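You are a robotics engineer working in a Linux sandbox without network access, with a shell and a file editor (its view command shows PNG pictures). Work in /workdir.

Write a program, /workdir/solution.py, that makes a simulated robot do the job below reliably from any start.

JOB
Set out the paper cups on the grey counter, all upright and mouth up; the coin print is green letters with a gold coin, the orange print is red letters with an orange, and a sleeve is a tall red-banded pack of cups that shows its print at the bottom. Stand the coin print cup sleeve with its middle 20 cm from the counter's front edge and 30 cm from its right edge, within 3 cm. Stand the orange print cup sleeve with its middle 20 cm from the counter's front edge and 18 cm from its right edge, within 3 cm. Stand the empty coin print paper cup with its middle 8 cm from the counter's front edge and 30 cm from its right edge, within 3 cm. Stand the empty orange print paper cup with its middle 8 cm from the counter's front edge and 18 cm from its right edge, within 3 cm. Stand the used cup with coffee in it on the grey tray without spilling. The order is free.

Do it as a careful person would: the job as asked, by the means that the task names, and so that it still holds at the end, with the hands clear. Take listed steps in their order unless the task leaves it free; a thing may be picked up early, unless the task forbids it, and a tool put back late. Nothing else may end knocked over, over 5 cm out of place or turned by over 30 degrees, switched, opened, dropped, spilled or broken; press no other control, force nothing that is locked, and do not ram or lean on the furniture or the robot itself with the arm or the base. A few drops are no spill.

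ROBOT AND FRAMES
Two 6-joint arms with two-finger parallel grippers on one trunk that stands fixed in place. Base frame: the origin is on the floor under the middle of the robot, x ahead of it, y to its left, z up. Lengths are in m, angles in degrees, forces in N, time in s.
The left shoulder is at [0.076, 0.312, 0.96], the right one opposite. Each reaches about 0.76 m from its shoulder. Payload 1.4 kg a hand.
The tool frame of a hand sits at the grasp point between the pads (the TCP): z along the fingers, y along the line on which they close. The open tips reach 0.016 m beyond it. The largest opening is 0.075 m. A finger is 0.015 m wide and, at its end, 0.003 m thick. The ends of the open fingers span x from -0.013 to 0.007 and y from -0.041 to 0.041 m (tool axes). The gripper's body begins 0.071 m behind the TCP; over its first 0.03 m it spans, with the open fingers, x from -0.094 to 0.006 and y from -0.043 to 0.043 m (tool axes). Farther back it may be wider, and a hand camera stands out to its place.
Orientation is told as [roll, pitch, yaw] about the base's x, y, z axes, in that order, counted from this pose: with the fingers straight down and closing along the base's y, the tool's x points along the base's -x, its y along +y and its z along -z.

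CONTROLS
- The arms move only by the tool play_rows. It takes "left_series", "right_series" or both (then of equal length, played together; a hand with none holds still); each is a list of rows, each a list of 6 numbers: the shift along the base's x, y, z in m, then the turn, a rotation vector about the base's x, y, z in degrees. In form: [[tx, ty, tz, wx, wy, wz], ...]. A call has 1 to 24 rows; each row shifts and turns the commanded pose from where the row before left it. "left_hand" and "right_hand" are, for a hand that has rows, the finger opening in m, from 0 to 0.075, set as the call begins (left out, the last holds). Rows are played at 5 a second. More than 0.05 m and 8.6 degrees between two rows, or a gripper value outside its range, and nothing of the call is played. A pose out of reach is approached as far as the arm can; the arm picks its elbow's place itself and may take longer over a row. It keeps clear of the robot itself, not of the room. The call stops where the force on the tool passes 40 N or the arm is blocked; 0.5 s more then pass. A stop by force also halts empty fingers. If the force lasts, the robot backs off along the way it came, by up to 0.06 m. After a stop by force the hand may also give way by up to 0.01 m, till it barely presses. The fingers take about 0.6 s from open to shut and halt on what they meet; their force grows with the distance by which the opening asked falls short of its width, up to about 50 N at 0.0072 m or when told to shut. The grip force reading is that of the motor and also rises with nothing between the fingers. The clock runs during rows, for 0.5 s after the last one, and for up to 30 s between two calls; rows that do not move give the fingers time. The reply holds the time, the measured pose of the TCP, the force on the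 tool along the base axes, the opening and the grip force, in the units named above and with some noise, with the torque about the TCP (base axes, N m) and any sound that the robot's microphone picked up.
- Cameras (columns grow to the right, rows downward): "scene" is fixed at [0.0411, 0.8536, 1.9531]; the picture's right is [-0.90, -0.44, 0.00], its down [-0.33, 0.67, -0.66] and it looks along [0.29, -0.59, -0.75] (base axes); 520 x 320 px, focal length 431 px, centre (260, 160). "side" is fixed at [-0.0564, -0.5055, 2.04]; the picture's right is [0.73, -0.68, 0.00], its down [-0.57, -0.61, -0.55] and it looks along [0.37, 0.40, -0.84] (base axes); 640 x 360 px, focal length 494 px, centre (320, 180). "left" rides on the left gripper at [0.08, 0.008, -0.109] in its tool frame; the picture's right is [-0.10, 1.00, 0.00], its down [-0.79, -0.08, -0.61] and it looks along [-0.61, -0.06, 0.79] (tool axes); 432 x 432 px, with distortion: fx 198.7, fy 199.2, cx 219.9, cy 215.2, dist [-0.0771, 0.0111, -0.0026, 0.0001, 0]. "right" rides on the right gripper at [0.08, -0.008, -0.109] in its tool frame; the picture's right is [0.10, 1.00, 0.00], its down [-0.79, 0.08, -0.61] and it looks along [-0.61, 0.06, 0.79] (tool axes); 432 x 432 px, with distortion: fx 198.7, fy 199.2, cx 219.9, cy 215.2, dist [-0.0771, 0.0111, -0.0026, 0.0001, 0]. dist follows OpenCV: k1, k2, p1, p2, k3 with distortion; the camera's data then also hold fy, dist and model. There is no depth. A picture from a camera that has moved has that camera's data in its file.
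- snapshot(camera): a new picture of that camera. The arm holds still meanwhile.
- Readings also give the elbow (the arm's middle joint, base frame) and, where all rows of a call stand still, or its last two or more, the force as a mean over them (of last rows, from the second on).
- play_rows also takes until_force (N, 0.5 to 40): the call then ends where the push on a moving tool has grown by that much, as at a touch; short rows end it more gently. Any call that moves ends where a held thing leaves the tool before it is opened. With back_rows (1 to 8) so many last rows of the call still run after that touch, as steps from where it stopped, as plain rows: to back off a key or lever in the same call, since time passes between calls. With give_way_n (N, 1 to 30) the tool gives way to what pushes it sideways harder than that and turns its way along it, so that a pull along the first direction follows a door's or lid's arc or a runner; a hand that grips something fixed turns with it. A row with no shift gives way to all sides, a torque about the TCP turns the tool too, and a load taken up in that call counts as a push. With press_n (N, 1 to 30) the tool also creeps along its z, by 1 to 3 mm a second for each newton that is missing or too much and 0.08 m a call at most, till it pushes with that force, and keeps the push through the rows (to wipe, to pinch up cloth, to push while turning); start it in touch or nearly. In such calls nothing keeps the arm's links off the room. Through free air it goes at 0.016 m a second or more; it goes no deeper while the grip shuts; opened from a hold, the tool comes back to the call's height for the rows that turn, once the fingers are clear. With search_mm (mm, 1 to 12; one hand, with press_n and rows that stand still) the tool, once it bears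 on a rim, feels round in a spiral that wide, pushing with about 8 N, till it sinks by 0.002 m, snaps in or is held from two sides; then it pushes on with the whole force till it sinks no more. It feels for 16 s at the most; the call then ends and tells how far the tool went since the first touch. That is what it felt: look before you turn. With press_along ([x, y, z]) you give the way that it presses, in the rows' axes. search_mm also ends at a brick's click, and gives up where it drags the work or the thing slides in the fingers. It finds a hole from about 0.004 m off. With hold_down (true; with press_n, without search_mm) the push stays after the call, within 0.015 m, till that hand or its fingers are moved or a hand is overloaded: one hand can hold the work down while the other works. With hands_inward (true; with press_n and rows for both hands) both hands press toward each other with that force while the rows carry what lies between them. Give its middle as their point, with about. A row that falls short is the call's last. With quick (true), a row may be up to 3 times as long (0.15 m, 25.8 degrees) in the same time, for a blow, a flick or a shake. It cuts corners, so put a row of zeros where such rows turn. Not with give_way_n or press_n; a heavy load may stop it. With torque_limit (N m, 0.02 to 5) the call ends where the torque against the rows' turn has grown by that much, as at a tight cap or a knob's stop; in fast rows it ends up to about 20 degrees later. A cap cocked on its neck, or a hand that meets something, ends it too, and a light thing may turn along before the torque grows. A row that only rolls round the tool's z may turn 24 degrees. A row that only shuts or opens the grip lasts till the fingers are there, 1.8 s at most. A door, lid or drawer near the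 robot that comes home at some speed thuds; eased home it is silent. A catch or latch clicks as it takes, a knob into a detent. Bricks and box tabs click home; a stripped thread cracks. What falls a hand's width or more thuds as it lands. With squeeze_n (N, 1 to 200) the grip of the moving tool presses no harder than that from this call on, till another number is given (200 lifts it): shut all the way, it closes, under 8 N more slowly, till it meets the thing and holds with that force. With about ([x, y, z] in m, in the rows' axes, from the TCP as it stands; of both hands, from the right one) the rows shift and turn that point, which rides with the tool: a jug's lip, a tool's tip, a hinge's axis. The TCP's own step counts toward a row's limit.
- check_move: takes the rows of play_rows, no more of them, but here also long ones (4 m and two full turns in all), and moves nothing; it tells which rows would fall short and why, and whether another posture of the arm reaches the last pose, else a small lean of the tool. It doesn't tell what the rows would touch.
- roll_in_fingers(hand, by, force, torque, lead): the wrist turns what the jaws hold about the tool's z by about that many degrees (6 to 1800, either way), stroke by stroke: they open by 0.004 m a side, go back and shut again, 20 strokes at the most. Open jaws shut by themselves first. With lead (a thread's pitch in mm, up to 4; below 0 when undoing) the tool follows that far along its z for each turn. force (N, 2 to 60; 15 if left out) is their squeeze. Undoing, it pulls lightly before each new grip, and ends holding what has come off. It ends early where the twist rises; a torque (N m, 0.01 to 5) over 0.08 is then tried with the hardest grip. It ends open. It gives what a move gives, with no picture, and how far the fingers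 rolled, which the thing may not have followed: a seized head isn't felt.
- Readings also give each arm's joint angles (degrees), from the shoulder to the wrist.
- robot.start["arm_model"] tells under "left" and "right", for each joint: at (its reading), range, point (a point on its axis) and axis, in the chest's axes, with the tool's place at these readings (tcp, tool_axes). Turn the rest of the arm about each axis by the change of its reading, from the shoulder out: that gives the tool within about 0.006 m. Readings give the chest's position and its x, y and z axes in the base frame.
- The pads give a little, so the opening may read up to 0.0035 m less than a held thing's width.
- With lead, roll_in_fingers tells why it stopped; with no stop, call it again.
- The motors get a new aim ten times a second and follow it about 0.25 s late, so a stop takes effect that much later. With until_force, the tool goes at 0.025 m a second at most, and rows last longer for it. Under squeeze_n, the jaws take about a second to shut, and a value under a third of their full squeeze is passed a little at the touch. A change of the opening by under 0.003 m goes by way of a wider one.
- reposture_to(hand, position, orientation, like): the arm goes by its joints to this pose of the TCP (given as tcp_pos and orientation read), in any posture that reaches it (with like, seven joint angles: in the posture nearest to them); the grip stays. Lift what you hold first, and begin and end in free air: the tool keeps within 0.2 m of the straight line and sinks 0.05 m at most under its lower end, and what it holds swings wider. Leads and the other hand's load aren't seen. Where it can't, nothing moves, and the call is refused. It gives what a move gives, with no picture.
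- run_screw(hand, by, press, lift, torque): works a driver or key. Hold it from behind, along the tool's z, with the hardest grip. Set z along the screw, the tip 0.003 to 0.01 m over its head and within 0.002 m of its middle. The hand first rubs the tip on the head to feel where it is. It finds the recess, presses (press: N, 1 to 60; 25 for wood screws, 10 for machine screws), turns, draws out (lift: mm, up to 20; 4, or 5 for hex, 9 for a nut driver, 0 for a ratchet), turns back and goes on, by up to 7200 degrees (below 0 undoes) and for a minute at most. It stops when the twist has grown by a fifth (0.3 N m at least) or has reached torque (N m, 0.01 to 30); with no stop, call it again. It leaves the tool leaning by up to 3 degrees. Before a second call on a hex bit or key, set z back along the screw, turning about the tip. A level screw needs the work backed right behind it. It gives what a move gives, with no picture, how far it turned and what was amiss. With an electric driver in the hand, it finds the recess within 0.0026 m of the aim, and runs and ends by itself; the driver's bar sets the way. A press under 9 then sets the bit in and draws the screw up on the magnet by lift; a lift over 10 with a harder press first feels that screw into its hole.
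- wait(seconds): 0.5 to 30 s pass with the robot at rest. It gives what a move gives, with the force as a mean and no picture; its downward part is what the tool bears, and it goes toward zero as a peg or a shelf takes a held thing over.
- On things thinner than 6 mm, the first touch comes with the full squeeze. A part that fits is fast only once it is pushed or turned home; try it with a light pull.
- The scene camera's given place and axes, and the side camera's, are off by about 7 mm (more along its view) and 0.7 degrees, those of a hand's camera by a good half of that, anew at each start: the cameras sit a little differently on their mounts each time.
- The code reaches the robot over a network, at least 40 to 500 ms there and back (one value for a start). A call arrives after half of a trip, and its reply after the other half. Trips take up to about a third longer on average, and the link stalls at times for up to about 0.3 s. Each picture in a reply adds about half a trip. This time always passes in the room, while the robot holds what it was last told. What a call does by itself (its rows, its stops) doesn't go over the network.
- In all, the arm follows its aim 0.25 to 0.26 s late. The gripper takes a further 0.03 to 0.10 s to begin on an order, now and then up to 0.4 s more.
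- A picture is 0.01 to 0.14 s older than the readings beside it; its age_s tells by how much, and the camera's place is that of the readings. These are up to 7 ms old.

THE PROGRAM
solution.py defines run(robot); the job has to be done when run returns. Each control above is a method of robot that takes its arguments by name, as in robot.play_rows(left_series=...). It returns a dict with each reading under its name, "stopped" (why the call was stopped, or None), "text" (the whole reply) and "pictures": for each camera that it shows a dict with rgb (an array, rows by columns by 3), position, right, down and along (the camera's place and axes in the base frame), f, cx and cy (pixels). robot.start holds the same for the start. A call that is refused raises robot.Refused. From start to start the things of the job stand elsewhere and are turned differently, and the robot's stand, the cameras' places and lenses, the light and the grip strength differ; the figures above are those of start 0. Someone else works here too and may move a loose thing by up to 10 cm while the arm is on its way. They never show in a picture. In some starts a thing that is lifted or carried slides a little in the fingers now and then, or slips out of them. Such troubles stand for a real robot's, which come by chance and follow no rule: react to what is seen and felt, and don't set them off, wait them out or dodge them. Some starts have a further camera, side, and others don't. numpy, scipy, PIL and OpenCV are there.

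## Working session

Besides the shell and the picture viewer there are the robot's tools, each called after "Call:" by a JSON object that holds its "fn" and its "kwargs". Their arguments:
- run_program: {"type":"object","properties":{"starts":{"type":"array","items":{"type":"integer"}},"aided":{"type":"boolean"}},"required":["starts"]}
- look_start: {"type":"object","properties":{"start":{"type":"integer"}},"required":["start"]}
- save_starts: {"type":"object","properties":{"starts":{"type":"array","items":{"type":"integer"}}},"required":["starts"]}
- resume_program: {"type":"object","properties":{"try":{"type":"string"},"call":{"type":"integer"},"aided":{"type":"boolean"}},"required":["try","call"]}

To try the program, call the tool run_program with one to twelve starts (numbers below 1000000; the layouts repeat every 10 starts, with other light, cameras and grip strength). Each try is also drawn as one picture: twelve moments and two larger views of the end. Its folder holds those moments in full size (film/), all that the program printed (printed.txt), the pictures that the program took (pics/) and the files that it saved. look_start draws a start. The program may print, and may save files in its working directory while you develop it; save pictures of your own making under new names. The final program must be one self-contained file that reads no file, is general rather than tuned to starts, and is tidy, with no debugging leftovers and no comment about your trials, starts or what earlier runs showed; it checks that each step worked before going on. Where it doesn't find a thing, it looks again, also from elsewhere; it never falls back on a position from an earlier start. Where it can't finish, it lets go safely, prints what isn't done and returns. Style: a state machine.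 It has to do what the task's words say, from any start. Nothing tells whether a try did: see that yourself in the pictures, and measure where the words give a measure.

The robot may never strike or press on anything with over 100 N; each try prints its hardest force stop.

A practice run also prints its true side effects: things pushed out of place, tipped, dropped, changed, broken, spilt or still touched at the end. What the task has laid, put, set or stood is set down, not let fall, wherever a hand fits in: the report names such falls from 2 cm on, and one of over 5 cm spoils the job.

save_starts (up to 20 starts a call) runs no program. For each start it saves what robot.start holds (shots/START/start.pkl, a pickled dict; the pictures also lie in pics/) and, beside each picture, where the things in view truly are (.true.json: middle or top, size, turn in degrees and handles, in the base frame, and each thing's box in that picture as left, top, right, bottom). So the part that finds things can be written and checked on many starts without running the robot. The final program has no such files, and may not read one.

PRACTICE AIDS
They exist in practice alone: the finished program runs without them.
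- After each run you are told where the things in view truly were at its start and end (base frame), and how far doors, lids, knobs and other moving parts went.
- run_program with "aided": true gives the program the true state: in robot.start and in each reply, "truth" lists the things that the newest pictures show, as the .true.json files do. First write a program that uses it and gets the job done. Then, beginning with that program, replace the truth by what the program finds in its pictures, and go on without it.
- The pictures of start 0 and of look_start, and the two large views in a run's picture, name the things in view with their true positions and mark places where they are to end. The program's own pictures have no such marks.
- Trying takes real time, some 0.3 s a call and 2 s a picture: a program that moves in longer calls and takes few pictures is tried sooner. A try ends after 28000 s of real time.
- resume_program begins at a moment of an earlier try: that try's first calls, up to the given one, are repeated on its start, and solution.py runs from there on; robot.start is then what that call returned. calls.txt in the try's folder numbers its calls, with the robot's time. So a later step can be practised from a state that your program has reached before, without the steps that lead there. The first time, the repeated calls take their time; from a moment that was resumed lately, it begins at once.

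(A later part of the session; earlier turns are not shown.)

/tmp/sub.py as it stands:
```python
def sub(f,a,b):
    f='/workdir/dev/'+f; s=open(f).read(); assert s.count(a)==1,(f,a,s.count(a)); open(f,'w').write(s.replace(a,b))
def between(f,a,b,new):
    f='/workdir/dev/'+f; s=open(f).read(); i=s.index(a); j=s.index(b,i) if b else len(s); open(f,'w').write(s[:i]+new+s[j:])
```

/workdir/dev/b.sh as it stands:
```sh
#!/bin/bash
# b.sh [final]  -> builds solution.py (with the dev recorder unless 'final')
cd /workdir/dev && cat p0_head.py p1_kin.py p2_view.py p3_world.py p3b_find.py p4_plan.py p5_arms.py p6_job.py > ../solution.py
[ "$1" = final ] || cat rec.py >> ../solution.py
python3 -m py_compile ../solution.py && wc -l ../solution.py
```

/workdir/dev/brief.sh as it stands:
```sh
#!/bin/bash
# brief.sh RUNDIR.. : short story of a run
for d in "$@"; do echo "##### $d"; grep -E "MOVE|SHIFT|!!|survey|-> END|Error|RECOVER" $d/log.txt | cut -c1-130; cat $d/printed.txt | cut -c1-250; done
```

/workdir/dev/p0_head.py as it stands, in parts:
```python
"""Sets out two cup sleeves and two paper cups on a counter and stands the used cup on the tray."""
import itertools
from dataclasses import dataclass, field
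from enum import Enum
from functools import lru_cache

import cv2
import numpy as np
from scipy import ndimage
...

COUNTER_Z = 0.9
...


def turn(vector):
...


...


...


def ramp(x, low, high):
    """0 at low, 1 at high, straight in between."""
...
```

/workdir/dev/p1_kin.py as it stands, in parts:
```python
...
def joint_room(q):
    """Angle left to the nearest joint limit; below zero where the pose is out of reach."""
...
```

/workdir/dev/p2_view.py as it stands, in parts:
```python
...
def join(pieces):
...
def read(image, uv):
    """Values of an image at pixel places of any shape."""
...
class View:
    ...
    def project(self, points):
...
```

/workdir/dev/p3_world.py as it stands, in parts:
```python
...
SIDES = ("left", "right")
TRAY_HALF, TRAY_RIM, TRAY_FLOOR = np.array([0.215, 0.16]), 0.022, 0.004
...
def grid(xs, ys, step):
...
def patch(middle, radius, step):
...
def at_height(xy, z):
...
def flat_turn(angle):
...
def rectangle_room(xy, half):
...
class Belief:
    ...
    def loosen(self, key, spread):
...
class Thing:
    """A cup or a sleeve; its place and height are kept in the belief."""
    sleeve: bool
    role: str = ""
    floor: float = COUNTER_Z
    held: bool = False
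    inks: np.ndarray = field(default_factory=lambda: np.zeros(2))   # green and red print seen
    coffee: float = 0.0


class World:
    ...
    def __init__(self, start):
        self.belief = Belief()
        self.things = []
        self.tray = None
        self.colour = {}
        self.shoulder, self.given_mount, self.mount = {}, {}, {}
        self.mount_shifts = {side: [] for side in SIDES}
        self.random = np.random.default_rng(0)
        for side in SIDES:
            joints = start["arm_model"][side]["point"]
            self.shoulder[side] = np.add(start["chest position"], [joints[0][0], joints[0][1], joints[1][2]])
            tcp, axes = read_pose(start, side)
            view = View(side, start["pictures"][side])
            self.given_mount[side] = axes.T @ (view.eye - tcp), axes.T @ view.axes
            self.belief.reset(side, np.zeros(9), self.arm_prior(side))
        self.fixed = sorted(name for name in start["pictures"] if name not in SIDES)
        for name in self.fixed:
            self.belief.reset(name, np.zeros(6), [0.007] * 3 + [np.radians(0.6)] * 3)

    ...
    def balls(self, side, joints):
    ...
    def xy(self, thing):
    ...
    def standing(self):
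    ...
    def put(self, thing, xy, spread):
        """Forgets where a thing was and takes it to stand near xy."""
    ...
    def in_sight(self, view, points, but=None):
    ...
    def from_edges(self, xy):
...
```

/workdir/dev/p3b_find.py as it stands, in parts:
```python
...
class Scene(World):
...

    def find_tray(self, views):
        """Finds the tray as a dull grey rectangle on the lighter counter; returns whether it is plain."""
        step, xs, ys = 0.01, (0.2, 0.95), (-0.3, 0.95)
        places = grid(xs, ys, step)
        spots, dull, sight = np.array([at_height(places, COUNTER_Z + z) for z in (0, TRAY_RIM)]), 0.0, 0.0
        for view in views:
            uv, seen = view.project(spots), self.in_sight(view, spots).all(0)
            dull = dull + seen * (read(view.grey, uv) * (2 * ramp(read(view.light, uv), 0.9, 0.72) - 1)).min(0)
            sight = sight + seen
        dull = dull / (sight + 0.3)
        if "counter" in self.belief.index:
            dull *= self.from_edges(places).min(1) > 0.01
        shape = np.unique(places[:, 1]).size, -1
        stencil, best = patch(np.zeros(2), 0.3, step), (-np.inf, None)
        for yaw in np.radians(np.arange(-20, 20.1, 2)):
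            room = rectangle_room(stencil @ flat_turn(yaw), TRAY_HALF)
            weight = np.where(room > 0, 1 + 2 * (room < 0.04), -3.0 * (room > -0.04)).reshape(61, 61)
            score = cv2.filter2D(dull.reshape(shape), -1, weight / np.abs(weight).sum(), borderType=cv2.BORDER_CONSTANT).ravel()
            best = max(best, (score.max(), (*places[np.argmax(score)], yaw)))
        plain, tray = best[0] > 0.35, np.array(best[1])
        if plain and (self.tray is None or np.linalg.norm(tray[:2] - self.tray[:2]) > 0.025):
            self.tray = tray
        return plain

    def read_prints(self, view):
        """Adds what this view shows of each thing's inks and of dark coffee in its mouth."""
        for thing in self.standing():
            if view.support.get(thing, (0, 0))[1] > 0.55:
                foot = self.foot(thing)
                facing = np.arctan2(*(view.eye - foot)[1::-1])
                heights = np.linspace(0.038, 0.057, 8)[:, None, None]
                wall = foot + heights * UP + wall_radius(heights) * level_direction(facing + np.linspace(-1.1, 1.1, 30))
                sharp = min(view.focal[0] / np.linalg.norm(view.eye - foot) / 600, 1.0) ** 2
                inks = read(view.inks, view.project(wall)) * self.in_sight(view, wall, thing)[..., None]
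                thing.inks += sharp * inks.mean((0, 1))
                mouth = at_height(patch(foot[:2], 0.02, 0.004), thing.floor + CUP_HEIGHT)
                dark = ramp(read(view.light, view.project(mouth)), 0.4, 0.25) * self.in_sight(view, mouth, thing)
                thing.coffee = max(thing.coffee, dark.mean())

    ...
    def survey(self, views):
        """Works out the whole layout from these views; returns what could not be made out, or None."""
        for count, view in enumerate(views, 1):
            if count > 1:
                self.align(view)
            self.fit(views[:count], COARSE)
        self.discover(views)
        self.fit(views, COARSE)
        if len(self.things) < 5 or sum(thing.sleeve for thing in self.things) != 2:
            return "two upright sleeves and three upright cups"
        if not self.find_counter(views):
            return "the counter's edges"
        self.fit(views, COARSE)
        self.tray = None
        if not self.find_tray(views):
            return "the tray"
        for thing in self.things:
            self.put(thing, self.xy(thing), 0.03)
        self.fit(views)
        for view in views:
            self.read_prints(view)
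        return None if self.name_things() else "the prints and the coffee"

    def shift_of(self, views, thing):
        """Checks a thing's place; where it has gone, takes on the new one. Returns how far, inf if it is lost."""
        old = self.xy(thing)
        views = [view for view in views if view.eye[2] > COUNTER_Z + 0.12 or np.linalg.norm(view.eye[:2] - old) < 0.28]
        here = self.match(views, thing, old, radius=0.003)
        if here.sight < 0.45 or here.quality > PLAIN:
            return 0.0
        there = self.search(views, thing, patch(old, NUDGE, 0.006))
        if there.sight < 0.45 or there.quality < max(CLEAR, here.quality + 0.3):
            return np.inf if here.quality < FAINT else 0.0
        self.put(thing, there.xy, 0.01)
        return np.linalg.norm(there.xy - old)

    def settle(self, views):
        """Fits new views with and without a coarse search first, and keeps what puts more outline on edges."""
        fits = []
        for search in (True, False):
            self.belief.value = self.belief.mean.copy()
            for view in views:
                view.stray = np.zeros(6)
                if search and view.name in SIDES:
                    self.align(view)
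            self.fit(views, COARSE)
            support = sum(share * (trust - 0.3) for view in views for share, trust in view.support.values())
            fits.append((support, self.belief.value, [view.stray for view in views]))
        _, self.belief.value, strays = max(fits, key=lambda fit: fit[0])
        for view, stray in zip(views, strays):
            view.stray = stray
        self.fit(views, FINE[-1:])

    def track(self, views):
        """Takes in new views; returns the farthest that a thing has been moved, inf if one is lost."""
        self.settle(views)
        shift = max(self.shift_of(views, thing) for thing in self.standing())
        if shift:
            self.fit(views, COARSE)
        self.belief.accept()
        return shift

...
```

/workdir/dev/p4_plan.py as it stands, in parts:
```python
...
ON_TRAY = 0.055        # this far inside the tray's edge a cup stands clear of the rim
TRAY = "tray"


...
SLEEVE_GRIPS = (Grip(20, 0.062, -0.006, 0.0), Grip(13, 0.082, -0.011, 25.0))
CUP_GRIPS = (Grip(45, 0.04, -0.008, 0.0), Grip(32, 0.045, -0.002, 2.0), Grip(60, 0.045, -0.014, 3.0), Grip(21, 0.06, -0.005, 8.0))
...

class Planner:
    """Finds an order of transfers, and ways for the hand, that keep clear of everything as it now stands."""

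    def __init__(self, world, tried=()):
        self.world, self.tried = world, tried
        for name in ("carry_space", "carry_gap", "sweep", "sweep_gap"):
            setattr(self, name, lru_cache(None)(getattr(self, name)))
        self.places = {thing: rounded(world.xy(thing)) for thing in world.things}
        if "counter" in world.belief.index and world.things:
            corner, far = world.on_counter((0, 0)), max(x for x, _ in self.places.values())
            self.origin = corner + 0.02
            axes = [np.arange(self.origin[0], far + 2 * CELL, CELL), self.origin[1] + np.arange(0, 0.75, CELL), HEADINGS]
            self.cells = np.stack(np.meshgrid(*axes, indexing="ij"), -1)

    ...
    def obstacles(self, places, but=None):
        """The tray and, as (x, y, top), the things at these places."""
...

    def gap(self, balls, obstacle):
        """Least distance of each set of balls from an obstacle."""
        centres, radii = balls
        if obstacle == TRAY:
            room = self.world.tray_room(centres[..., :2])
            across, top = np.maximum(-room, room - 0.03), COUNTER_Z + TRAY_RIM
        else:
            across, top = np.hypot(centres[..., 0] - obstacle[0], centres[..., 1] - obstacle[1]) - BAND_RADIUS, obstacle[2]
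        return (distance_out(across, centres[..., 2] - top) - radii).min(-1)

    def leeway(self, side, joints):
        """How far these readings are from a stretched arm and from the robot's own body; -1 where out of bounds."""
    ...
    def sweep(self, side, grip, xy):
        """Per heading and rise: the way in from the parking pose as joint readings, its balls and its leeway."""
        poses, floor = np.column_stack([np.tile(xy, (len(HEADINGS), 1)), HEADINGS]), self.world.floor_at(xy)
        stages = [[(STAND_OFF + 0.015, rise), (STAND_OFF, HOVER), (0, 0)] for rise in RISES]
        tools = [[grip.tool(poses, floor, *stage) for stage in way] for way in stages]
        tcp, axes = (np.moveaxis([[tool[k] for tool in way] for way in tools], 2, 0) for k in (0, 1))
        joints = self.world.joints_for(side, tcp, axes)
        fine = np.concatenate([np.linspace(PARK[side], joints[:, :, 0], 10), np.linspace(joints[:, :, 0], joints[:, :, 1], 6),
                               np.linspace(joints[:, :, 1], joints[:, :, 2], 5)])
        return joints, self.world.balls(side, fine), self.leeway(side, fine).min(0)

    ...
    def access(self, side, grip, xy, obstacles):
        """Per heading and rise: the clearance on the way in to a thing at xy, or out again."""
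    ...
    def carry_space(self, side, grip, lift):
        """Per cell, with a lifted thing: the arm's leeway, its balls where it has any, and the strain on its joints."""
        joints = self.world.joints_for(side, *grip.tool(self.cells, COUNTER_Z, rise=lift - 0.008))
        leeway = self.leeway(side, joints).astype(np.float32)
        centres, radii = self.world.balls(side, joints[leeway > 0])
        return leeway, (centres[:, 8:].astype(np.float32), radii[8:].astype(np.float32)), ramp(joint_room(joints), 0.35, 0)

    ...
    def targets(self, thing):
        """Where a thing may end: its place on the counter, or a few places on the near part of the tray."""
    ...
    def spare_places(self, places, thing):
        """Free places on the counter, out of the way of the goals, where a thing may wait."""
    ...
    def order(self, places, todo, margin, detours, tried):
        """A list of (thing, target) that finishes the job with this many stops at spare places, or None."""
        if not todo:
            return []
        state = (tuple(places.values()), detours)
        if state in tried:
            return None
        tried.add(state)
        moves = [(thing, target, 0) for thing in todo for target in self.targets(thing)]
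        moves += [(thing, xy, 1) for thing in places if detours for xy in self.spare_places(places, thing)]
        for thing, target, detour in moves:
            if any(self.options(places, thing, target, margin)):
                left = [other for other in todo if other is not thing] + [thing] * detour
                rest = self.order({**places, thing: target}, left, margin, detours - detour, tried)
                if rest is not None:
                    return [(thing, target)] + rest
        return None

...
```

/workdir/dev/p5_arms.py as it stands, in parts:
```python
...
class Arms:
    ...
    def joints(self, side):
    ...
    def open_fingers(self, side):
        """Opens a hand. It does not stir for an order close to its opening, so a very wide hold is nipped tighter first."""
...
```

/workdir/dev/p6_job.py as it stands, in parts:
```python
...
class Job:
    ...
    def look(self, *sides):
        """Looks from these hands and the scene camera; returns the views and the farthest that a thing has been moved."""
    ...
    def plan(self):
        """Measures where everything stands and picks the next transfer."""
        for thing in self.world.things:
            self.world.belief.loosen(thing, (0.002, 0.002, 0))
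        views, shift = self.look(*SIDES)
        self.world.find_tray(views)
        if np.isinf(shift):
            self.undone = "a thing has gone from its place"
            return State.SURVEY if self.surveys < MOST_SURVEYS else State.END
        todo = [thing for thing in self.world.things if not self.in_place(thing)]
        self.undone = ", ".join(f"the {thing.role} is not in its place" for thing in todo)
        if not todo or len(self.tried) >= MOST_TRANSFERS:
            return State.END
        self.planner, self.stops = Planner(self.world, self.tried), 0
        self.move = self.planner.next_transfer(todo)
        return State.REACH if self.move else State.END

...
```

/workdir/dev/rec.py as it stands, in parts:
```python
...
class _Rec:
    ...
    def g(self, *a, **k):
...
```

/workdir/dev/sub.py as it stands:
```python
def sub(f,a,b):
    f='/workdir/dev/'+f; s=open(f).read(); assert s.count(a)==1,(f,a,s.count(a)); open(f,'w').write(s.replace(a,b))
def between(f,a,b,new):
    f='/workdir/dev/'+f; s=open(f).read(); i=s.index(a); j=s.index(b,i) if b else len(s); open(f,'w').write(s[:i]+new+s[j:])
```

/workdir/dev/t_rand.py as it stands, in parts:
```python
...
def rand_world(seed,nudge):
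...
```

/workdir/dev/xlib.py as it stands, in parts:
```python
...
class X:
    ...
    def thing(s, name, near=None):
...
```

```bash
cd /workdir/dev; python3 - <<'E'
from sub import *
between('p3b_find.py','    def find_tray(','    def read_prints(','''    def tray_scores(self, views):
        """Poses of the tray (x, y and yaw) and how well each fits a dull grey rectangle on the lighter counter."""
        step, yaws = 0.01, np.radians(np.arange(-20, 20.1, 2))
        places = grid((0.2, 0.95), (-0.3, 0.95), step)
        spots, dull, sight = np.array([at_height(places, COUNTER_Z + z) for z in (0, TRAY_RIM)]), 0.0, 0.0
        for view in views:
            uv, seen = view.project(spots), self.in_sight(view, spots).all(0)
            dull = dull + seen * (read(view.grey, uv) * (2 * ramp(read(view.light, uv), 0.9, 0.72) - 1)).min(0)
            sight = sight + seen
        dull = (dull / (sight + 0.3) * (self.from_edges(places).min(1) > 0.01)).reshape(np.unique(places[:, 1]).size, -1)
        stencil, scores = patch(np.zeros(2), 30 * step, step), []
        for yaw in yaws:
            room = rectangle_room(stencil @ flat_turn(yaw), TRAY_HALF)
            weight = np.where(room > 0, 1 + 2 * (room < 0.04), -3.0 * (room > -0.04)).reshape(61, 61)
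            scores.append(cv2.filter2D(dull, -1, weight / np.abs(weight).sum(), borderType=cv2.BORDER_CONSTANT))
        return np.vstack([at_height(places, yaw) for yaw in yaws]), np.ravel(scores)

    def find_tray(self, views):
        """Finds the tray; returns whether it is plain."""
        poses, scores = self.tray_scores(views)
        self.tray = poses[np.argmax(scores)] if scores.max() > 0.35 else None
        return self.tray is not None

''')
sub('p3b_find.py','''        self.tray = None
        if not self.find_tray''','''        if not self.find_tray''')
sub('p3b_find.py','''    def settle(self, views):''','''    def tray_shift(self, views):
        """Checks the tray's place; where it has gone, takes on the new one. Returns how far."""
        poses, scores = self.tray_scores(views)
        distances, best = np.linalg.norm(poses[:, :2] - self.tray[:2], axis=1), np.argmax(scores)
        if scores[best] < max(0.25, scores[distances < 0.016].max() + 0.05):
            return 0.0
        self.tray = poses[best]
        return distances[best]

    def settle(self, views):''')
sub('p3b_find.py','shift = max(self.shift_of(views, thing) for thing in self.standing())','shift = max([self.tray_shift(views)] + [self.shift_of(views, thing) for thing in self.standing()])')
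sub('p3b_find.py','''        self.put(thing, there.xy, 0.01)
''','''        self.put(thing, there.xy, 0.01)
        thing.moved = True
''')
sub('p3_world.py','''    held: bool = False
''','''    held: bool = False
    moved: bool = False   # found in a new place, where it has yet to be measured from all cameras
''')
sub('p6_job.py','''            self.world.belief.loosen(thing, (0.002, 0.002, 0))
        views, shift = self.look(*SIDES)
        self.world.find_tray(views)
        if np.isinf(shift):''','''            self.world.belief.loosen(thing, np.array([1, 1, 0]) * (0.015 if thing.moved else 0.002))
            thing.moved = False
        if np.isinf(self.look(*SIDES)[1]):''')
sub('p4_plan.py','''        moves += [(thing, xy, 1) for thing in places if detours for xy in self.spare_places(places, thing)]
''','''        unmoved = [thing for thing in places if places[thing] == self.places[thing]]
        moves += [(thing, xy, 1) for thing in unmoved if detours for xy in self.spare_places(places, thing)]
''')
E
cd ..; dev/b.sh; grep -c ok /tmp/rand0.txt /tmp/rand1.txt; grep -h FAIL /tmp/rand0.txt /tmp/rand1.txt | cut -c1-220; grep -hE ":(5|8)[ *]" /tmp/rand0.txt /tmp/rand1.txt | cut -c1-220; pgrep -f t_rand
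```

```text
1663 ../solution.py
/tmp/rand0.txt:9
/tmp/rand1.txt:43
6 ok [ 0.3  -0.28] cs(0.72,0.10) os(0.66,-0.16) cc(0.46,0.08) uc(0.60,0.08) oc(0.71,-0.02) ccL45:8 ucL45:8 ocR21:8 csL20:14* csR13:23 osR20:30 14s
2481
```

```bash
cd /workdir; ps aux | grep t_rand | head; tail -2 /tmp/rand1.txt | cut -c1-200;  tail -2 /tmp/rand0.txt | cut -c1-200; free -m; cat > /tmp/q.py <<'E'
exec(open('/workdir/dev/t_rand.py').read().split("if __name__=='__main__':\n    a,b")[0])
for seed,n in ((9,0),(143,1)):
    w,_=rand_world(seed,n); print(w.belief['counter'],w.tray,[(t.role,w.xy(t).round(3)) for t in w.things],flush=True)
E
timeout 60 python3 /tmp/q.py
```

```text
agent     2732  0.0  0.0   4320  2692 ?        S    18:59   0:00 grep t_rand
141 ok [ 0.3  -0.38] cs(0.70,-0.03) os(0.60,-0.30) cc(0.43,-0.01) uc(0.57,0.03) oc(0.64,-0.11) ccL45:18 ucL45:18 ocR45:18 csR13:18 osR13:18 4s
142 ok [ 0.3  -0.13] cs(0.69,0.24) os(0.57,-0.02) cc(0.44,0.29) uc(0.59,0.29) oc(0.68,0.14) ucL45:14 ocL21:18 csL13:23 osR20:30 ccL21:30 3s
7 ok [ 0.35 -0.33] cs(0.68,0.00) os(0.63,-0.20) cc(0.42,0.05) uc(0.53,0.05) oc(0.64,-0.09) ocR21:18 ccL45:18 ucL45:18 csR13:18 osR20:23 3s
8 ok [ 0.35 -0.23] cs(0.70,0.13) os(0.65,-0.15) cc(0.47,0.15) uc(0.57,0.14) oc(0.67,0.03) ccL45:14 ucL45:14 ocR21:14 osR20:14 ccL45:14* csL20:30 ccL45:30 9s
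               total        used        free      shared  buff/cache   available
Mem:            3984        3660         267          13         278         324
Swap:              0           0           0
[ 0.3  -0.43  0.  ] [0.5688 0.2181 0.0611] [('coin sleeve', array([ 0.712, -0.04 ])), ('orange sleeve', array([ 0.662, -0.358])), ('coin cup', array([ 0.453, -0.036])), ('used cup', array([ 0.548, -0.07 ])), ('orange cup', array([ 0.683, -0.156]))]
[ 0.35 -0.23  0.  ] [0.6861 0.4152 0.0339] [('coin sleeve', array([0.675, 0.144])), ('orange sleeve', array([ 0.654, -0.108])), ('coin cup', array([0.447, 0.185])), ('used cup', array([0.546, 0.152])), ('orange cup', array([0.641, 0.055]))]
```

```bash
cd /workdir; pkill -f t_rand; cat > /tmp/q.py <<'E'
exec(open('/workdir/dev/t_rand.py').read().split("if __name__=='__main__':\n    a,b")[0])
import resource
for seed,n in ((9,0),(143,1),(6,0)):
    w,_=rand_world(seed,n); P=Planner(w); print('seed',seed,P.cells.shape)
    for t in w.things:
        obs=P.obstacles(P.places,t)
        print('  %-14s'%t.role,' '.join('%s%d:%3.0f/%3.0f'%(s[0],g.dip,1000*P.access(s,g,P.places[t],obs).max(),1000*P.access(s,g,P.targets(t)[0],[TRAY]).max()) for g in (SLEEVE_GRIPS if t.sleeve else CUP_GRIPS) for s in SIDES))
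    for m in (0.014,0.011,0.008,0.005):
        t0=time.time(); tr=set(); o=P.order(P.places,list(w.things),m,0,tr); print('  ',m,o and [a.role for a,b in o],len(tr),'%.1fs'%(time.time()-t0),resource.getrusage(0).ru_maxrss//1000,'MB')
    t0=time.time(); tr=set(); o=P.order(P.places,list(w.things),0.014,1,tr); print('  det',o and [a.role for a,b in o],len(tr),'%.1fs'%(time.time()-t0),resource.getrusage(0).ru_maxrss//1000,'MB')
    t0=time.time(); tr=set(); o=P.order(P.places,list(w.things),0.008,1,tr); print('  det',o and [a.role for a,b in o],len(tr),'%.1fs'%(time.time()-t0),resource.getrusage(0).ru_maxrss//1000,'MB')
    print([getattr(P,n).cache_info().currsize for n in ("carry_space", "carry_gap", "sweep", "sweep_gap")])
E
timeout 500 python3 /tmp/q.py
```

```text
seed 9 (29, 50, 25, 3)
  coin sleeve    l20:-1000/ 92 r20: -3/100 l13: 13/100 r13: 11/100
  orange sleeve  l20:-1000/ 32 r20:100/100 l13:-1000/ 52 r13:100/100
  coin cup       l45: 43/ 95 r45: 43/100 l32: 45/ 93 r32: 44/100 l60: 37/ 44 r60: 42/100 l21: 52/ 86 r21: 51/100
  used cup       l45: -6/ 41 r45: 17/-1000 l32: -8/ 14 r32: 17/  9 l60:-1000/ 62 r60:  9/-1000 l21:-11/  1 r21: 19/ 12
  orange cup     l45:-1000/-1000 r45: 10/100 l32:-1000/ 51 r32: 46/100 l60:-1000/-1000 r60:-1000/100 l21:-1000/ 71 r21: 49/100
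   0.014 None 30 2.6s 257 MB
   0.011 ['coin cup', 'used cup', 'coin sleeve', 'orange cup', 'orange sleeve'] 11 0.0s 257 MB
   0.008 ['coin cup', 'used cup', 'coin sleeve', 'orange cup', 'orange sleeve'] 11 0.0s 257 MB
   0.005 ['coin cup', 'used cup', 'coin sleeve', 'orange cup', 'orange sleeve'] 17 0.4s 263 MB
  det ['coin cup', 'used cup', 'orange cup', 'coin sleeve', 'orange sleeve', 'orange cup'] 209 7.0s 485 MB
  det ['coin cup', 'used cup', 'coin sleeve', 'orange cup', 'orange sleeve'] 134 0.6s 486 MB
[10, 182, 304, 3363]
seed 143 (23, 50, 25, 3)
  coin sleeve    l20: -4/100 r20:-1000/100 l13:  2/100 r13:-1000/100
  orange sleeve  l20: 16/100 r20: 87/100 l13: 35/100 r13: 94/100
  coin cup       l45: 43/100 r45: 26/100 l32: 38/100 r32: 36/100 l60: 43/100 r60:-1000/ 56 l21: 45/100 r21: 42/100
  used cup       l45: -8/ 36 r45:-1000/-1000 l32:-10/ 13 r32: 15/-1000 l60: -2/ 32 r60:-1000/-1000 l21: -8/  5 r21: 20/-1000
  orange cup     l45: -4/100 r45:-1000/100 l32: 18/100 r32: 15/100 l60:-1000/ 68 r60:-1000/100 l21: 24/100 r21: 29/100
   0.014 None 20 2.0s 620 MB
   0.011 None 20 0.1s 620 MB
   0.008 ['coin cup', 'used cup', 'orange cup', 'coin sleeve', 'orange sleeve'] 14 0.3s 633 MB
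   0.005 ['coin cup', 'used cup', 'orange cup', 'coin sleeve', 'orange sleeve'] 14 0.0s 633 MB
  det ['coin cup', 'used cup', 'orange cup', 'coin sleeve', 'coin sleeve', 'orange sleeve'] 53 3.6s 749 MB
  det ['orange sleeve', 'coin cup', 'used cup', 'orange cup', 'coin sleeve', 'coin cup'] 38 0.8s 768 MB
[11, 118, 220, 2206]
seed 6 (29, 50, 25, 3)
  coin sleeve    l20: -5/100 r20:-1000/100 l13:  7/100 r13:-1000/100
  orange sleeve  l20:-1000/100 r20: 90/100 l13:-1000/100 r13: 99/100
  coin cup       l45: 78/100 r45: 79/100 l32: 78/100 r32: 78/100 l60: 79/100 r60: 29/100 l21: 82/100 r21: 82/100
  used cup       l45: 23/ 42 r45:-1000/-1000 l32:  2/ 15 r32: 19/-1000 l60:  3/ 55 r60:-1000/-1000 l21: -2/  3 r21: 32/-1000
  orange cup     l45:-1000/100 r45:-1000/100 l32:-1000/100 r32:-1000/100 l60:-1000/ 65 r60:-1000/100 l21: -2/100 r21: 14/100
   0.014 None 16 1.1s 870 MB
   0.011 None 32 0.4s 870 MB
   0.008 ['coin cup', 'used cup', 'orange cup', 'coin sleeve', 'orange sleeve'] 17 0.4s 897 MB
   0.005 ['coin cup', 'coin sleeve', 'used cup', 'orange cup', 'orange sleeve'] 20 1.0s 922 MB
  det None 414 8.6s 1048 MB
  det ['orange sleeve', 'coin cup', 'used cup', 'orange cup', 'coin sleeve', 'orange cup'] 10 0.4s 1048 MB
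[14, 218, 308, 3666]
```

```bash
cd /workdir/dev; python3 - <<'E'
from sub import *
sub('p4_plan.py','''class Planner:
    """Finds''','''def remembered(method):
    """Keeps what a method returns in its object's memory."""
    def recall(self, *arguments):
        key = (method, *arguments)
        if key not in self.memory:
            self.memory[key] = method(self, *arguments)
        return self.memory[key]
    return recall


class Planner:
    """Finds''')
sub('p4_plan.py','''        self.world, self.tried = world, tried
        for name in ("carry_space", "carry_gap", "sweep", "sweep_gap"):
            setattr(self, name, lru_cache(None)(getattr(self, name)))
''','''        self.world, self.tried, self.memory = world, tried, {}
''')
for n in ("carry_space", "carry_gap", "sweep", "sweep_gap"):
    sub('p4_plan.py','    def %s(self'%n,'    @remembered\n    def %s(self'%n)
sub('p4_plan.py','''        return joints, self.world.balls(side, fine), self.leeway(side, fine).min(0)''','''        return joints, self.low_balls(side, fine), self.leeway(side, fine).min(0)''')
sub('p4_plan.py','''        centres, radii = self.world.balls(side, joints[leeway > 0])
        return leeway, (centres[:, 8:].astype(np.float32), radii[8:].astype(np.float32)), ramp(joint_room(joints), 0.35, 0)''','''        return leeway, self.low_balls(side, joints[leeway > 0]), ramp(joint_room(joints), 0.35, 0)''')
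sub('p4_plan.py','''    def gap(self, balls, obstacle):''','''    def low_balls(self, side, joints):
        """The balls from the forearm on; the upper arm stays high above the things."""
        centres, radii = self.world.balls(side, joints)
        return centres[..., 8:, :].astype(np.float32), radii[8:].astype(np.float32)

    def gap(self, balls, obstacle):''')
sub('p4_plan.py','''        if state in tried:
            return None''','''        if state in tried or len(tried) > MOST_STATES:
            return None''')
sub('p4_plan.py','''TRAY = "tray"
''','''MOST_STATES = 800       # a search for an order gives up after so many layouts
TRAY = "tray"
''')
sub('p0_head.py','from functools import lru_cache\n','')
E
cd ..; sed -i 's/        print(seed,\(.*\),flush=True)/        import resource; print(seed,\1,resource.getrusage(0).ru_maxrss\/\/1000,"MB",flush=True)/' dev/t_rand.py
(OMP_NUM_THREADS=1 timeout 560 python3 dev/t_rand.py 0 50 0 > /tmp/rand0.txt 2>&1 &) ; OMP_NUM_THREADS=1 timeout 560 python3 dev/t_rand.py 140 200 1 > /tmp/rand1.txt 2>&1;  grep -c ok /tmp/rand0.txt /tmp/rand1.txt; grep -h FAIL /tmp/rand0.txt /tmp/rand1.txt | cut -c1-220; grep -hE ":(5|8)[ *]" /tmp/rand0.txt /tmp/rand1.txt | cut -c1-220; tail -qn1 /tmp/rand?.txt
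```

```text
/tmp/rand0.txt:50
/tmp/rand1.txt:29
159 FAIL ['coin sleeve'] [ 0.35 -0.38] cs(0.79,-0.01) os(0.68,-0.30) cc(0.47,-0.01) uc(0.57,-0.01) oc(0.69,-0.14) osR20:30 ccL45:30 ucL45:30 osR20:14* ocR32:30 osR13:18 21s 445 MB
166 FAIL ['coin sleeve'] [ 0.35 -0.38] cs(0.77,0.03) os(0.67,-0.28) cc(0.45,0.01) uc(0.57,0.03) oc(0.69,-0.13) osR20:30 ccL45:30 ucL45:30 osR20:14* ocR32:30 osR13:18 20s 570 MB
6 ok [ 0.3  -0.28] cs(0.72,0.10) os(0.66,-0.16) cc(0.46,0.08) uc(0.60,0.08) oc(0.71,-0.02) ccL45:8 ucL45:8 ocR21:8 csL20:14* csR13:23 osR20:30 12s 390 MB
160 ok [ 0.3  -0.28] cs(0.68,0.12) os(0.65,-0.16) cc(0.46,0.14) uc(0.57,0.13) oc(0.72,0.03) osR20:8 ccL45:8* ucL45:14 csL13:14* ocL21:14 csL13:14 ccL45:30 11s 526 MB
49 ok [ 0.3  -0.23] cs(0.67,0.15) os(0.66,-0.12) cc(0.44,0.19) uc(0.57,0.16) oc(0.67,0.04) ucL45:11 ocR21:23 csL20:23 osR20:30 ccL21:30 3s 540 MB
170 ok [ 0.35 -0.38] cs(0.68,-0.04) os(0.59,-0.27) cc(0.43,-0.00) uc(0.53,-0.01) oc(0.63,-0.14) ccL45:11 ucL45:11 ocR32:11 csL13:11 osR13:18 4s 684 MB
```

```bash
cd /workdir; dev/b.sh
timeout 300 python3 dev/replay.py runs/015_start35; tail -3 /tmp/replay/log.txt | cut -c1-200
```

```text
1679 ../solution.py
All five things stand in their places.
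     used cup       [0.571 0.176] [0.265 0.606] [0.    0.533] 0.58 err [4.7 0.8] z 3.5 tilt 0
     orange cup     [ 0.384 -0.252] [0.078 0.178] [0.    0.534] 0.00 err [ 4.9 -2.4] z -0.5 tilt 0
     tray [0.66 0.22 0.  ] counter [ 0.307 -0.431  0.002] [array([ 0.4,  1.4, -1.7, -1.6,  0.1,  1.9]), array([ 0.5,  0.4, -1.7, -6. , -2. ,  0.7])]
```

```bash
cd /workdir; dev/b.sh; cp solution.py dev/last_019.py; ls runs | tail -3; pgrep -fa python | cut -c1-150
```

```text
1679 ../solution.py
016_start39
017_start39
018_start39
```

Call:
{"fn": "run_program", "kwargs": {"starts": [31,32,34,36,38,39,41,49], "aided": true}}

```text
start 31: the program ran to its end; ended at 271 s after 218 calls; force stops 0; side effects: none; picture: runs/019_start31/film.png
truly, at the start (base frame, m): orange print paper cup middle [0.512, 0.03, 0.939], turned -90.0 degrees; tray top [0.689, 0.255, 0.904], turned -4.0 degrees; orange print paper cup middle [0.583, -0.111, 0.939], turned -131.0 degrees; service counter top [0.48, 0.39, 0.9], turned -90.0 degrees; coin print paper cup middle [0.397, 0.037, 0.939], turned 163.0 degrees; coin print cup sleeve middle [0.631, 0.013, 1.002], turned -154.0 degrees; orange print cup sleeve middle [0.579, -0.27, 1.005], turned -43.0 degrees; microfibre cloth middle [0.51, 0.619, 0.903], its own corners [[0.345, 0.789, 0.903], [0.343, 0.465, 0.904], [0.666, 0.457, 0.903], [0.668, 0.779, 0.905]], 100% lying open; left stock cupboard door middle [0.394, 0.314, 0.51], turned to 0.0 degrees (shut 0.0, open 108.0); sorting tray middle [0.689, 0.255, 0.911], turned -4.0 degrees; ink pad middle [0.732, -0.27, 0.908], turned -90.0 degrees; right stock cupboard door middle [0.394, -0.134, 0.51], turned to 0.0 degrees (shut 0.0, open 108.0)
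truly, at the end (base frame, m): orange print paper cup middle [0.595, 0.205, 0.943], turned -76.0 degrees; tray top [0.689, 0.255, 0.904], turned -4.0 degrees; orange print paper cup middle [0.431, -0.201, 0.939], turned -131.0 degrees; service counter top [0.48, 0.39, 0.9], turned -90.0 degrees; coin print paper cup middle [0.429, -0.077, 0.939], turned 157.0 degrees; coin print cup sleeve middle [0.551, -0.079, 1.002], turned 151.0 degrees; orange print cup sleeve middle [0.551, -0.198, 1.005], turned -27.0 degrees
truly, parts that move: left stock cupboard door turns from 0 (shut) to 108 (open) degrees: 0 at the start, 0 to 0 on the way, 0 at the end; right stock cupboard door turns from 0 (shut) to 108 (open) degrees: 0 at the start, 0 to 0 on the way, 0 at the end; light switch rocker turns from -7 (shut) to 7 (open) degrees: 7 at the start, 7 to 7 on the way, 7 at the end
All five things stand in their places.

start 32: the program ran to its end; ended at 341 s after 231 calls; force stops 0; side effects: none; picture: runs/019_start32/film.png
truly, at the start (base frame, m): orange print paper cup middle [0.569, -0.037, 0.939], turned -158.0 degrees; tray top [0.631, 0.211, 0.904], turned -6.0 degrees; orange print paper cup middle [0.673, -0.208, 0.939], turned 176.0 degrees; service counter top [0.48, 0.34, 0.9], turned -90.0 degrees; coin print paper cup middle [0.465, -0.02, 0.939], turned -90.0 degrees; coin print cup sleeve middle [0.697, -0.074, 1.002], turned 39.0 degrees; orange print cup sleeve middle [0.647, -0.319, 1.005], turned -105.0 degrees; sorting tray middle [0.631, 0.211, 0.911], turned -6.0 degrees; microfibre cloth middle [0.51, 0.569, 0.903], its own corners [[0.345, 0.739, 0.903], [0.343, 0.415, 0.904], [0.666, 0.407, 0.903], [0.668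, 0.729, 0.905]], 100% lying open; left stock cupboard door middle [0.394, 0.264, 0.51], turned to 0.0 degrees (shut 0.0, open 108.0); right stock cupboard door middle [0.394, -0.184, 0.51], turned to 0.0 degrees (shut 0.0, open 108.0)
truly, at the end (base frame, m): orange print paper cup middle [0.535, 0.174, 0.943], turned -136.0 degrees; tray top [0.631, 0.211, 0.904], turned -6.0 degrees; orange print paper cup middle [0.433, -0.248, 0.939], turned -125.0 degrees; service counter top [0.48, 0.34, 0.9], turned -90.0 degrees; coin print paper cup middle [0.433, -0.129, 0.939], turned -89.0 degrees; coin print cup sleeve middle [0.551, -0.126, 1.002], turned 66.0 degrees; orange print cup sleeve middle [0.552, -0.248, 1.005], turned -96.0 degrees; microfibre cloth middle [0.51, 0.569, 0.903], its own corners [[0.345, 0.739, 0.903], [0.343, 0.415, 0.904], [0.666, 0.407, 0.903], [0.668, 0.729, 0.905]], 100% lying open
truly, parts that move: left stock cupboard door turns from 0 (shut) to 108 (open) degrees: 0 at the start, 0 to 0 on the way, 0 at the end; right stock cupboard door turns from 0 (shut) to 108 (open) degrees: 0 at the start, 0 to 0 on the way, 0 at the end; light switch rocker turns from -7 (shut) to 7 (open) degrees: 7 at the start, 7 to 7 on the way, 7 at the end
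All five things stand in their places.

start 34: the program ran to its end; ended at 309 s after 243 calls; force stops 0; side effects: none; picture: runs/019_start34/film.png
truly, at the start (base frame, m): 
truly, at the end (base frame, m): orange print paper cup middle [0.515, 0.172, 0.943], turned -135.0 degrees; tray top [0.559, 0.225, 0.904], turned 1.0 degrees; orange print paper cup middle [0.383, -0.247, 0.939], turned -126.0 degrees; service counter top [0.43, 0.34, 0.9], turned -90.0 degrees; coin print paper cup middle [0.381, -0.129, 0.939], turned 110.0 degrees; coin print cup sleeve middle [0.501, -0.129, 1.002], turned -42.0 degrees; orange print cup sleeve middle [0.498, -0.249, 1.005], turned -134.0 degrees; sorting tray middle [0.559, 0.225, 0.911], turned 1.0 degrees; microfibre cloth middle [0.46, 0.569, 0.903], its own corners [[0.295, 0.739, 0.903], [0.293, 0.415, 0.904], [0.616, 0.407, 0.903], [0.618, 0.729, 0.905]], 100% lying open
truly, parts that move: right stock cupboard door turns from 0 (shut) to 108 (open) degrees: 0 at the start, 0 to 0 on the way, 0 at the end; light switch rocker turns from -7 (shut) to 7 (open) degrees: 7 at the start, 7 to 7 on the way, 7 at the end
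All five things stand in their places.

start 36: the program ran to its end; ended at 486 s after 394 calls; force stops 0; side effects: none; picture: runs/019_start36/film.png
truly, at the start (base frame, m): orange print paper cup middle [0.591, 0.28, 0.939], turned -90.0 degrees; tray top [0.603, 0.529, 0.904], turned 2.0 degrees; orange print paper cup middle [0.703, 0.093, 0.939], turned -169.0 degrees; service counter top [0.43, 0.64, 0.9], turned -90.0 degrees; coin print paper cup middle [0.477, 0.264, 0.939], turned -96.0 degrees; coin print cup sleeve middle [0.714, 0.229, 1.002], turned 165.0 degrees; orange print cup sleeve middle [0.675, -0.059, 1.005], turned -6.0 degrees; sorting tray middle [0.603, 0.529, 0.911], turned 2.0 degrees
truly, at the end (base frame, m): orange print paper cup middle [0.591, 0.28, 0.939], turned -90.0 degrees; tray top [0.603, 0.529, 0.904], turned 2.0 degrees; orange print paper cup middle [0.379, 0.052, 0.939], turned 165.0 degrees; service counter top [0.43, 0.64, 0.9], turned -90.0 degrees; coin print paper cup middle [0.477, 0.264, 0.939], turned -96.0 degrees; coin print cup sleeve middle [0.506, 0.169, 1.002], turned 135.0 degrees; orange print cup sleeve middle [0.5, 0.051, 1.005], turned 22.0 degrees
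truly, parts that move: light switch rocker turns from -7 (shut) to 7 (open) degrees: 7 at the start, 7 to 7 on the way, 7 at the end
Not done: the coin cup is not in its place, the used cup is not in its place.

start 38: the program ran to its end; ended at 263 s after 232 calls; force stops 0; side effects: none; picture: runs/019_start38/film.png
truly, at the start (base frame, m): orange print paper cup middle [0.551, -0.011, 0.939], turned 81.0 degrees; tray top [0.523, 0.257, 0.904], turned 3.0 degrees; orange print paper cup middle [0.635, -0.159, 0.939], turned 59.0 degrees; service counter top [0.48, 0.39, 0.9], turned -90.0 degrees; coin print paper cup middle [0.448, -0.01, 0.939], turned 101.0 degrees; coin print cup sleeve middle [0.675, -0.031, 1.002], turned 48.0 degrees; orange print cup sleeve middle [0.607, -0.303, 1.005], turned -96.0 degrees; microfibre cloth middle [0.51, 0.619, 0.903], its own corners [[0.345, 0.789, 0.903], [0.343, 0.465, 0.904], [0.666, 0.457, 0.903], [0.668, 0.779, 0.905]], 100% lying open; sorting tray middle [0.523, 0.257, 0.911], turned 3.0 degrees; right stock cupboard door middle [0.394, -0.134, 0.51], turned to 0.0 degrees (shut 0.0, open 108.0); ink pad middle [0.76, -0.301, 0.908], turned -90.0 degrees
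truly, at the end (base frame, m): orange print paper cup middle [0.529, 0.214, 0.943], turned 82.0 degrees; tray top [0.523, 0.257, 0.904], turned 3.0 degrees; orange print paper cup middle [0.431, -0.2, 0.939], turned 73.0 degrees; service counter top [0.48, 0.39, 0.9], turned -90.0 degrees; coin print paper cup middle [0.43, -0.082, 0.939], turned 101.0 degrees; coin print cup sleeve middle [0.55, -0.076, 1.002], turned 136.0 degrees; orange print cup sleeve middle [0.551, -0.203, 1.005], turned -81.0 degrees; sorting tray middle [0.523, 0.257, 0.911], turned 3.0 degrees
truly, parts that move: right stock cupboard door turns from 0 (shut) to 108 (open) degrees: 0 at the start, 0 to 0 on the way, 0 at the end; light switch rocker turns from -7 (shut) to 7 (open) degrees: 7 at the start, 7 to 7 on the way, 7 at the end
All five things stand in their places.

start 39: the program ran to its end; ended at 256 s after 234 calls; force stops 0; side effects: none; picture: runs/019_start39/film.png
truly, at the start (base frame, m): orange print paper cup middle [0.586, 0.02, 0.939], turned -140.0 degrees; tray top [0.568, 0.264, 0.904], turned -175.0 degrees; orange print paper cup middle [0.66, -0.11, 0.939], turned 108.0 degrees; service counter top [0.48, 0.39, 0.9], turned -90.0 degrees; coin print paper cup middle [0.435, 0.01, 0.939], turned 142.0 degrees; coin print cup sleeve middle [0.703, -0.01, 1.002], turned -90.0 degrees; orange print cup sleeve middle [0.635, -0.26, 1.005], turned 171.0 degrees; microfibre cloth middle [0.51, 0.619, 0.903], its own corners [[0.345, 0.789, 0.903], [0.343, 0.465, 0.904], [0.666, 0.457, 0.903], [0.668, 0.779, 0.905]], 100% lying open; sorting tray middle [0.568, 0.264, 0.911], turned -175.0 degrees; right stock cupboard door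 middle [0.394, -0.134, 0.51], turned to 0.0 degrees (shut 0.0, open 108.0)
truly, at the end (base frame, m): orange print paper cup middle [0.533, 0.212, 0.943], turned -177.0 degrees; tray top [0.568, 0.264, 0.904], turned -175.0 degrees; orange print paper cup middle [0.429, -0.2, 0.939], turned 124.0 degrees; service counter top [0.48, 0.39, 0.9], turned -90.0 degrees; coin print paper cup middle [0.432, -0.08, 0.939], turned 143.0 degrees; coin print cup sleeve middle [0.552, -0.077, 1.002], turned -47.0 degrees; orange print cup sleeve middle [0.548, -0.2, 1.005], turned -174.0 degrees; sorting tray middle [0.568, 0.264, 0.911], turned -175.0 degrees
truly, parts that move: right stock cupboard door turns from 0 (shut) to 108 (open) degrees: 0 at the start, 0 to 0 on the way, 0 at the end; light switch rocker turns from -7 (shut) to 7 (open) degrees: 7 at the start, 7 to 7 on the way, 7 at the end
All five things stand in their places.

start 41: the program ran to its end; ended at 253 s after 223 calls; force stops 0; side effects: none; picture: runs/019_start41/film.png
truly, at the start (base frame, m): orange print paper cup middle [0.512, 0.03, 0.939], turned -90.0 degrees; tray top [0.689, 0.255, 0.904], turned -4.0 degrees; orange print paper cup middle [0.583, -0.111, 0.939], turned -131.0 degrees; service counter top [0.48, 0.39, 0.9], turned -90.0 degrees; coin print paper cup middle [0.397, 0.037, 0.939], turned 163.0 degrees; coin print cup sleeve middle [0.631, 0.013, 1.002], turned -154.0 degrees; orange print cup sleeve middle [0.579, -0.27, 1.005], turned -43.0 degrees; microfibre cloth middle [0.51, 0.619, 0.903], its own corners [[0.345, 0.789, 0.903], [0.343, 0.465, 0.904], [0.666, 0.457, 0.903], [0.668, 0.779, 0.905]], 100% lying open; sorting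 tray middle [0.689, 0.255, 0.911], turned -4.0 degrees; left stock cupboard door middle [0.394, 0.314, 0.51], turned to 0.0 degrees (shut 0.0, open 108.0); ink pad middle [0.732, -0.27, 0.908], turned -90.0 degrees; right stock cupboard door middle [0.394, -0.134, 0.51], turned to 0.0 degrees (shut 0.0, open 108.0)
truly, at the end (base frame, m): orange print paper cup middle [0.586, 0.208, 0.943], turned -96.0 degrees; tray top [0.689, 0.255, 0.904], turned -4.0 degrees; orange print paper cup middle [0.429, -0.198, 0.939], turned -131.0 degrees; service counter top [0.48, 0.39, 0.9], turned -90.0 degrees; coin print paper cup middle [0.431, -0.078, 0.939], turned 163.0 degrees; coin print cup sleeve middle [0.552, -0.077, 1.002], turned 153.0 degrees; orange print cup sleeve middle [0.548, -0.199, 1.005], turned -29.0 degrees
truly, parts that move: left stock cupboard door turns from 0 (shut) to 108 (open) degrees: 0 at the start, 0 to 0 on the way, 0 at the end; right stock cupboard door turns from 0 (shut) to 108 (open) degrees: 0 at the start, 0 to 0 on the way, 0 at the end; light switch rocker turns from -7 (shut) to 7 (open) degrees: 7 at the start, 7 to 7 on the way, 7 at the end
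All five things stand in their places.

start 49: the program ran to its end; ended at 262 s after 235 calls; force stops 0; side effects: none; picture: runs/019_start49/film.png
truly, at the start (base frame, m): orange print paper cup middle [0.586, 0.02, 0.939], turned -140.0 degrees; tray top [0.568, 0.264, 0.904], turned -175.0 degrees; orange print paper cup middle [0.66, -0.11, 0.939], turned 108.0 degrees; service counter top [0.48, 0.39, 0.9], turned -90.0 degrees; coin print paper cup middle [0.435, 0.01, 0.939], turned 142.0 degrees; coin print cup sleeve middle [0.703, -0.01, 1.002], turned -90.0 degrees; orange print cup sleeve middle [0.635, -0.26, 1.005], turned 171.0 degrees; microfibre cloth middle [0.51, 0.619, 0.903], its own corners [[0.345, 0.789, 0.903], [0.343, 0.465, 0.904], [0.666, 0.457, 0.903], [0.668, 0.779, 0.905]], 100% lying open; sorting tray middle [0.568, 0.264, 0.911], turned -175.0 degrees; right stock cupboard door middle [0.394, -0.134, 0.51], turned to 0.0 degrees (shut 0.0, open 108.0)
truly, at the end (base frame, m): orange print paper cup middle [0.523, 0.221, 0.943], turned -169.0 degrees; tray top [0.568, 0.264, 0.904], turned -175.0 degrees; orange print paper cup middle [0.427, -0.197, 0.939], turned 125.0 degrees; service counter top [0.48, 0.39, 0.9], turned -90.0 degrees; coin print paper cup middle [0.43, -0.081, 0.939], turned 142.0 degrees; coin print cup sleeve middle [0.55, -0.075, 1.002], turned -45.0 degrees; orange print cup sleeve middle [0.548, -0.199, 1.005], turned -175.0 degrees; sorting tray middle [0.568, 0.264, 0.911], turned -175.0 degrees
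truly, parts that move: right stock cupboard door turns from 0 (shut) to 108 (open) degrees: 0 at the start, 0 to 0 on the way, 0 at the end; light switch rocker turns from -7 (shut) to 7 (open) degrees: 7 at the start, 7 to 7 on the way, 7 at the end
All five things stand in their places.
```

```bash
cd /workdir; dev/brief.sh runs/019_start36 runs/019_start32; grep -cE "SHIFT|RECOVER" runs/019_*/log.txt;  python3 dev/moved.py runs/019_* | grep -v "0.943\]$"
```

```text
##### runs/019_start36
   survey None 7 ['0.69 0.74 0.70 0.78 0.79 0.87', '0.78 0.71 0.74 0.76 0.82 0.87', '0.75 0.72 0.68 0.66 0.87', '0.75 0.79 0.78 0.
   MOVE orange cup left dip 21 head [ -7.5 -30. ] to [0.384 0.047] n 21 cost 15.0
   MOVE coin sleeve left dip 13 head [37.5 15. ] to [0.505 0.166] n 15 cost 49.6
   MOVE orange sleeve right dip 20 head [60. 90.] to [0.504 0.046] n 11 cost 4.6
   MOVE coin cup left dip 45 head [-45.  -37.5] to [0.384 0.167] n 9 cost 7.5
   SHIFT inf
   SHIFT inf
   MOVE coin cup left dip 45 head [-67.5 -37.5] to [0.384 0.167] n 9 cost 7.8
   SHIFT inf
   SHIFT inf
   MOVE coin cup left dip 32 head [-30. -45.] to [0.384 0.167] n 9 cost 8.6
   SHIFT inf
   SHIFT inf
   MOVE coin cup left dip 60 head [-60.  -22.5] to [0.384 0.167] n 9 cost 12.5
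   SHIFT inf
   MOVE coin cup left dip 21 head [-30. -45.] to [0.384 0.167] n 9 cost 14.2
   SHIFT inf
   MOVE coin cup left dip 32 head [-22.5 -45. ] to [0.384 0.166] n 9 cost 15.1
   SHIFT inf
   SHIFT inf
   MOVE coin cup left dip 45 head [-45.  -37.5] to [0.383 0.166] n 9 cost 15.6
   SHIFT inf
   SHIFT inf
   MOVE coin cup left dip 45 head [-67.5 -37.5] to [0.383 0.166] n 9 cost 16.0
   SHIFT inf
   SHIFT inf
   MOVE coin cup left dip 21 head [-15. -45.] to [0.383 0.166] n 9 cost 19.2
   SHIFT inf
   MOVE coin cup left dip 60 head [-60.  -22.5] to [0.383 0.166] n 9 cost 20.7
   SHIFT inf
   MOVE coin cup left dip 32 head [-30. -45.] to [0.383 0.166] n 9 cost 22.0
   SHIFT inf
   SHIFT inf
   MOVE coin cup left dip 45 head [-45.  -37.5] to [0.383 0.166] n 9 cost 23.7
   SHIFT inf
   SHIFT inf
   MOVE coin cup left dip 45 head [-67.5 -37.5] to [0.383 0.166] n 9 cost 22.9
   SHIFT inf
   SHIFT inf
   MOVE coin cup left dip 21 head [-30. -45.] to [0.383 0.165] n 9 cost 25.0
   SHIFT inf
   MOVE coin cup left dip 32 head [-22.5 -45. ] to [0.383 0.165] n 9 cost 28.4
   SHIFT inf
   SHIFT inf
== -> END t=485.2 call 394 real 1103
Not done: the coin cup is not in its place, the used cup is not in its place.
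##### runs/019_start32
   survey None 7 ['0.76 0.76 0.83 0.77 0.81 0.87', '0.74 0.71 0.79 0.82 0.73', '0.76 0.75 0.80 0.81 0.79 0.87', '0.72 0.66 0.77 0.
   MOVE coin cup right dip 45 head [22.5 22.5] to [ 0.432 -0.128] n 7 cost 2.8
   MOVE used cup left dip 45 head [-30.   -7.5] to [0.536 0.175] n 14 cost 12.3
   MOVE orange cup right dip 21 head [-37.5  22.5] to [ 0.434 -0.249] n 18 cost 22.9
   MOVE coin sleeve right dip 13 head [45. 75.] to [ 0.552 -0.128] n 10 cost 38.0
   MOVE orange sleeve right dip 13 head [45. 60.] to [ 0.552 -0.248] n 7 cost 39.8
== -> END t=339.4 call 231 real 787
All five things stand in their places.
runs/019_start31/log.txt:0
runs/019_start32/log.txt:0
runs/019_start34/log.txt:0
runs/019_start36/log.txt:25
runs/019_start38/log.txt:0
runs/019_start39/log.txt:0
runs/019_start41/log.txt:0
runs/019_start49/log.txt:0
runs/019_start31
    218
runs/019_start32
    231
runs/019_start34
    243
runs/019_start36 394
runs/019_start38
    232
runs/019_start39
    234
    call 165 coin print cup sleeve [ 0.703 -0.01   1.002]->[ 0.709 -0.007  1.003]
runs/019_start41
    223
runs/019_start49
    235
```

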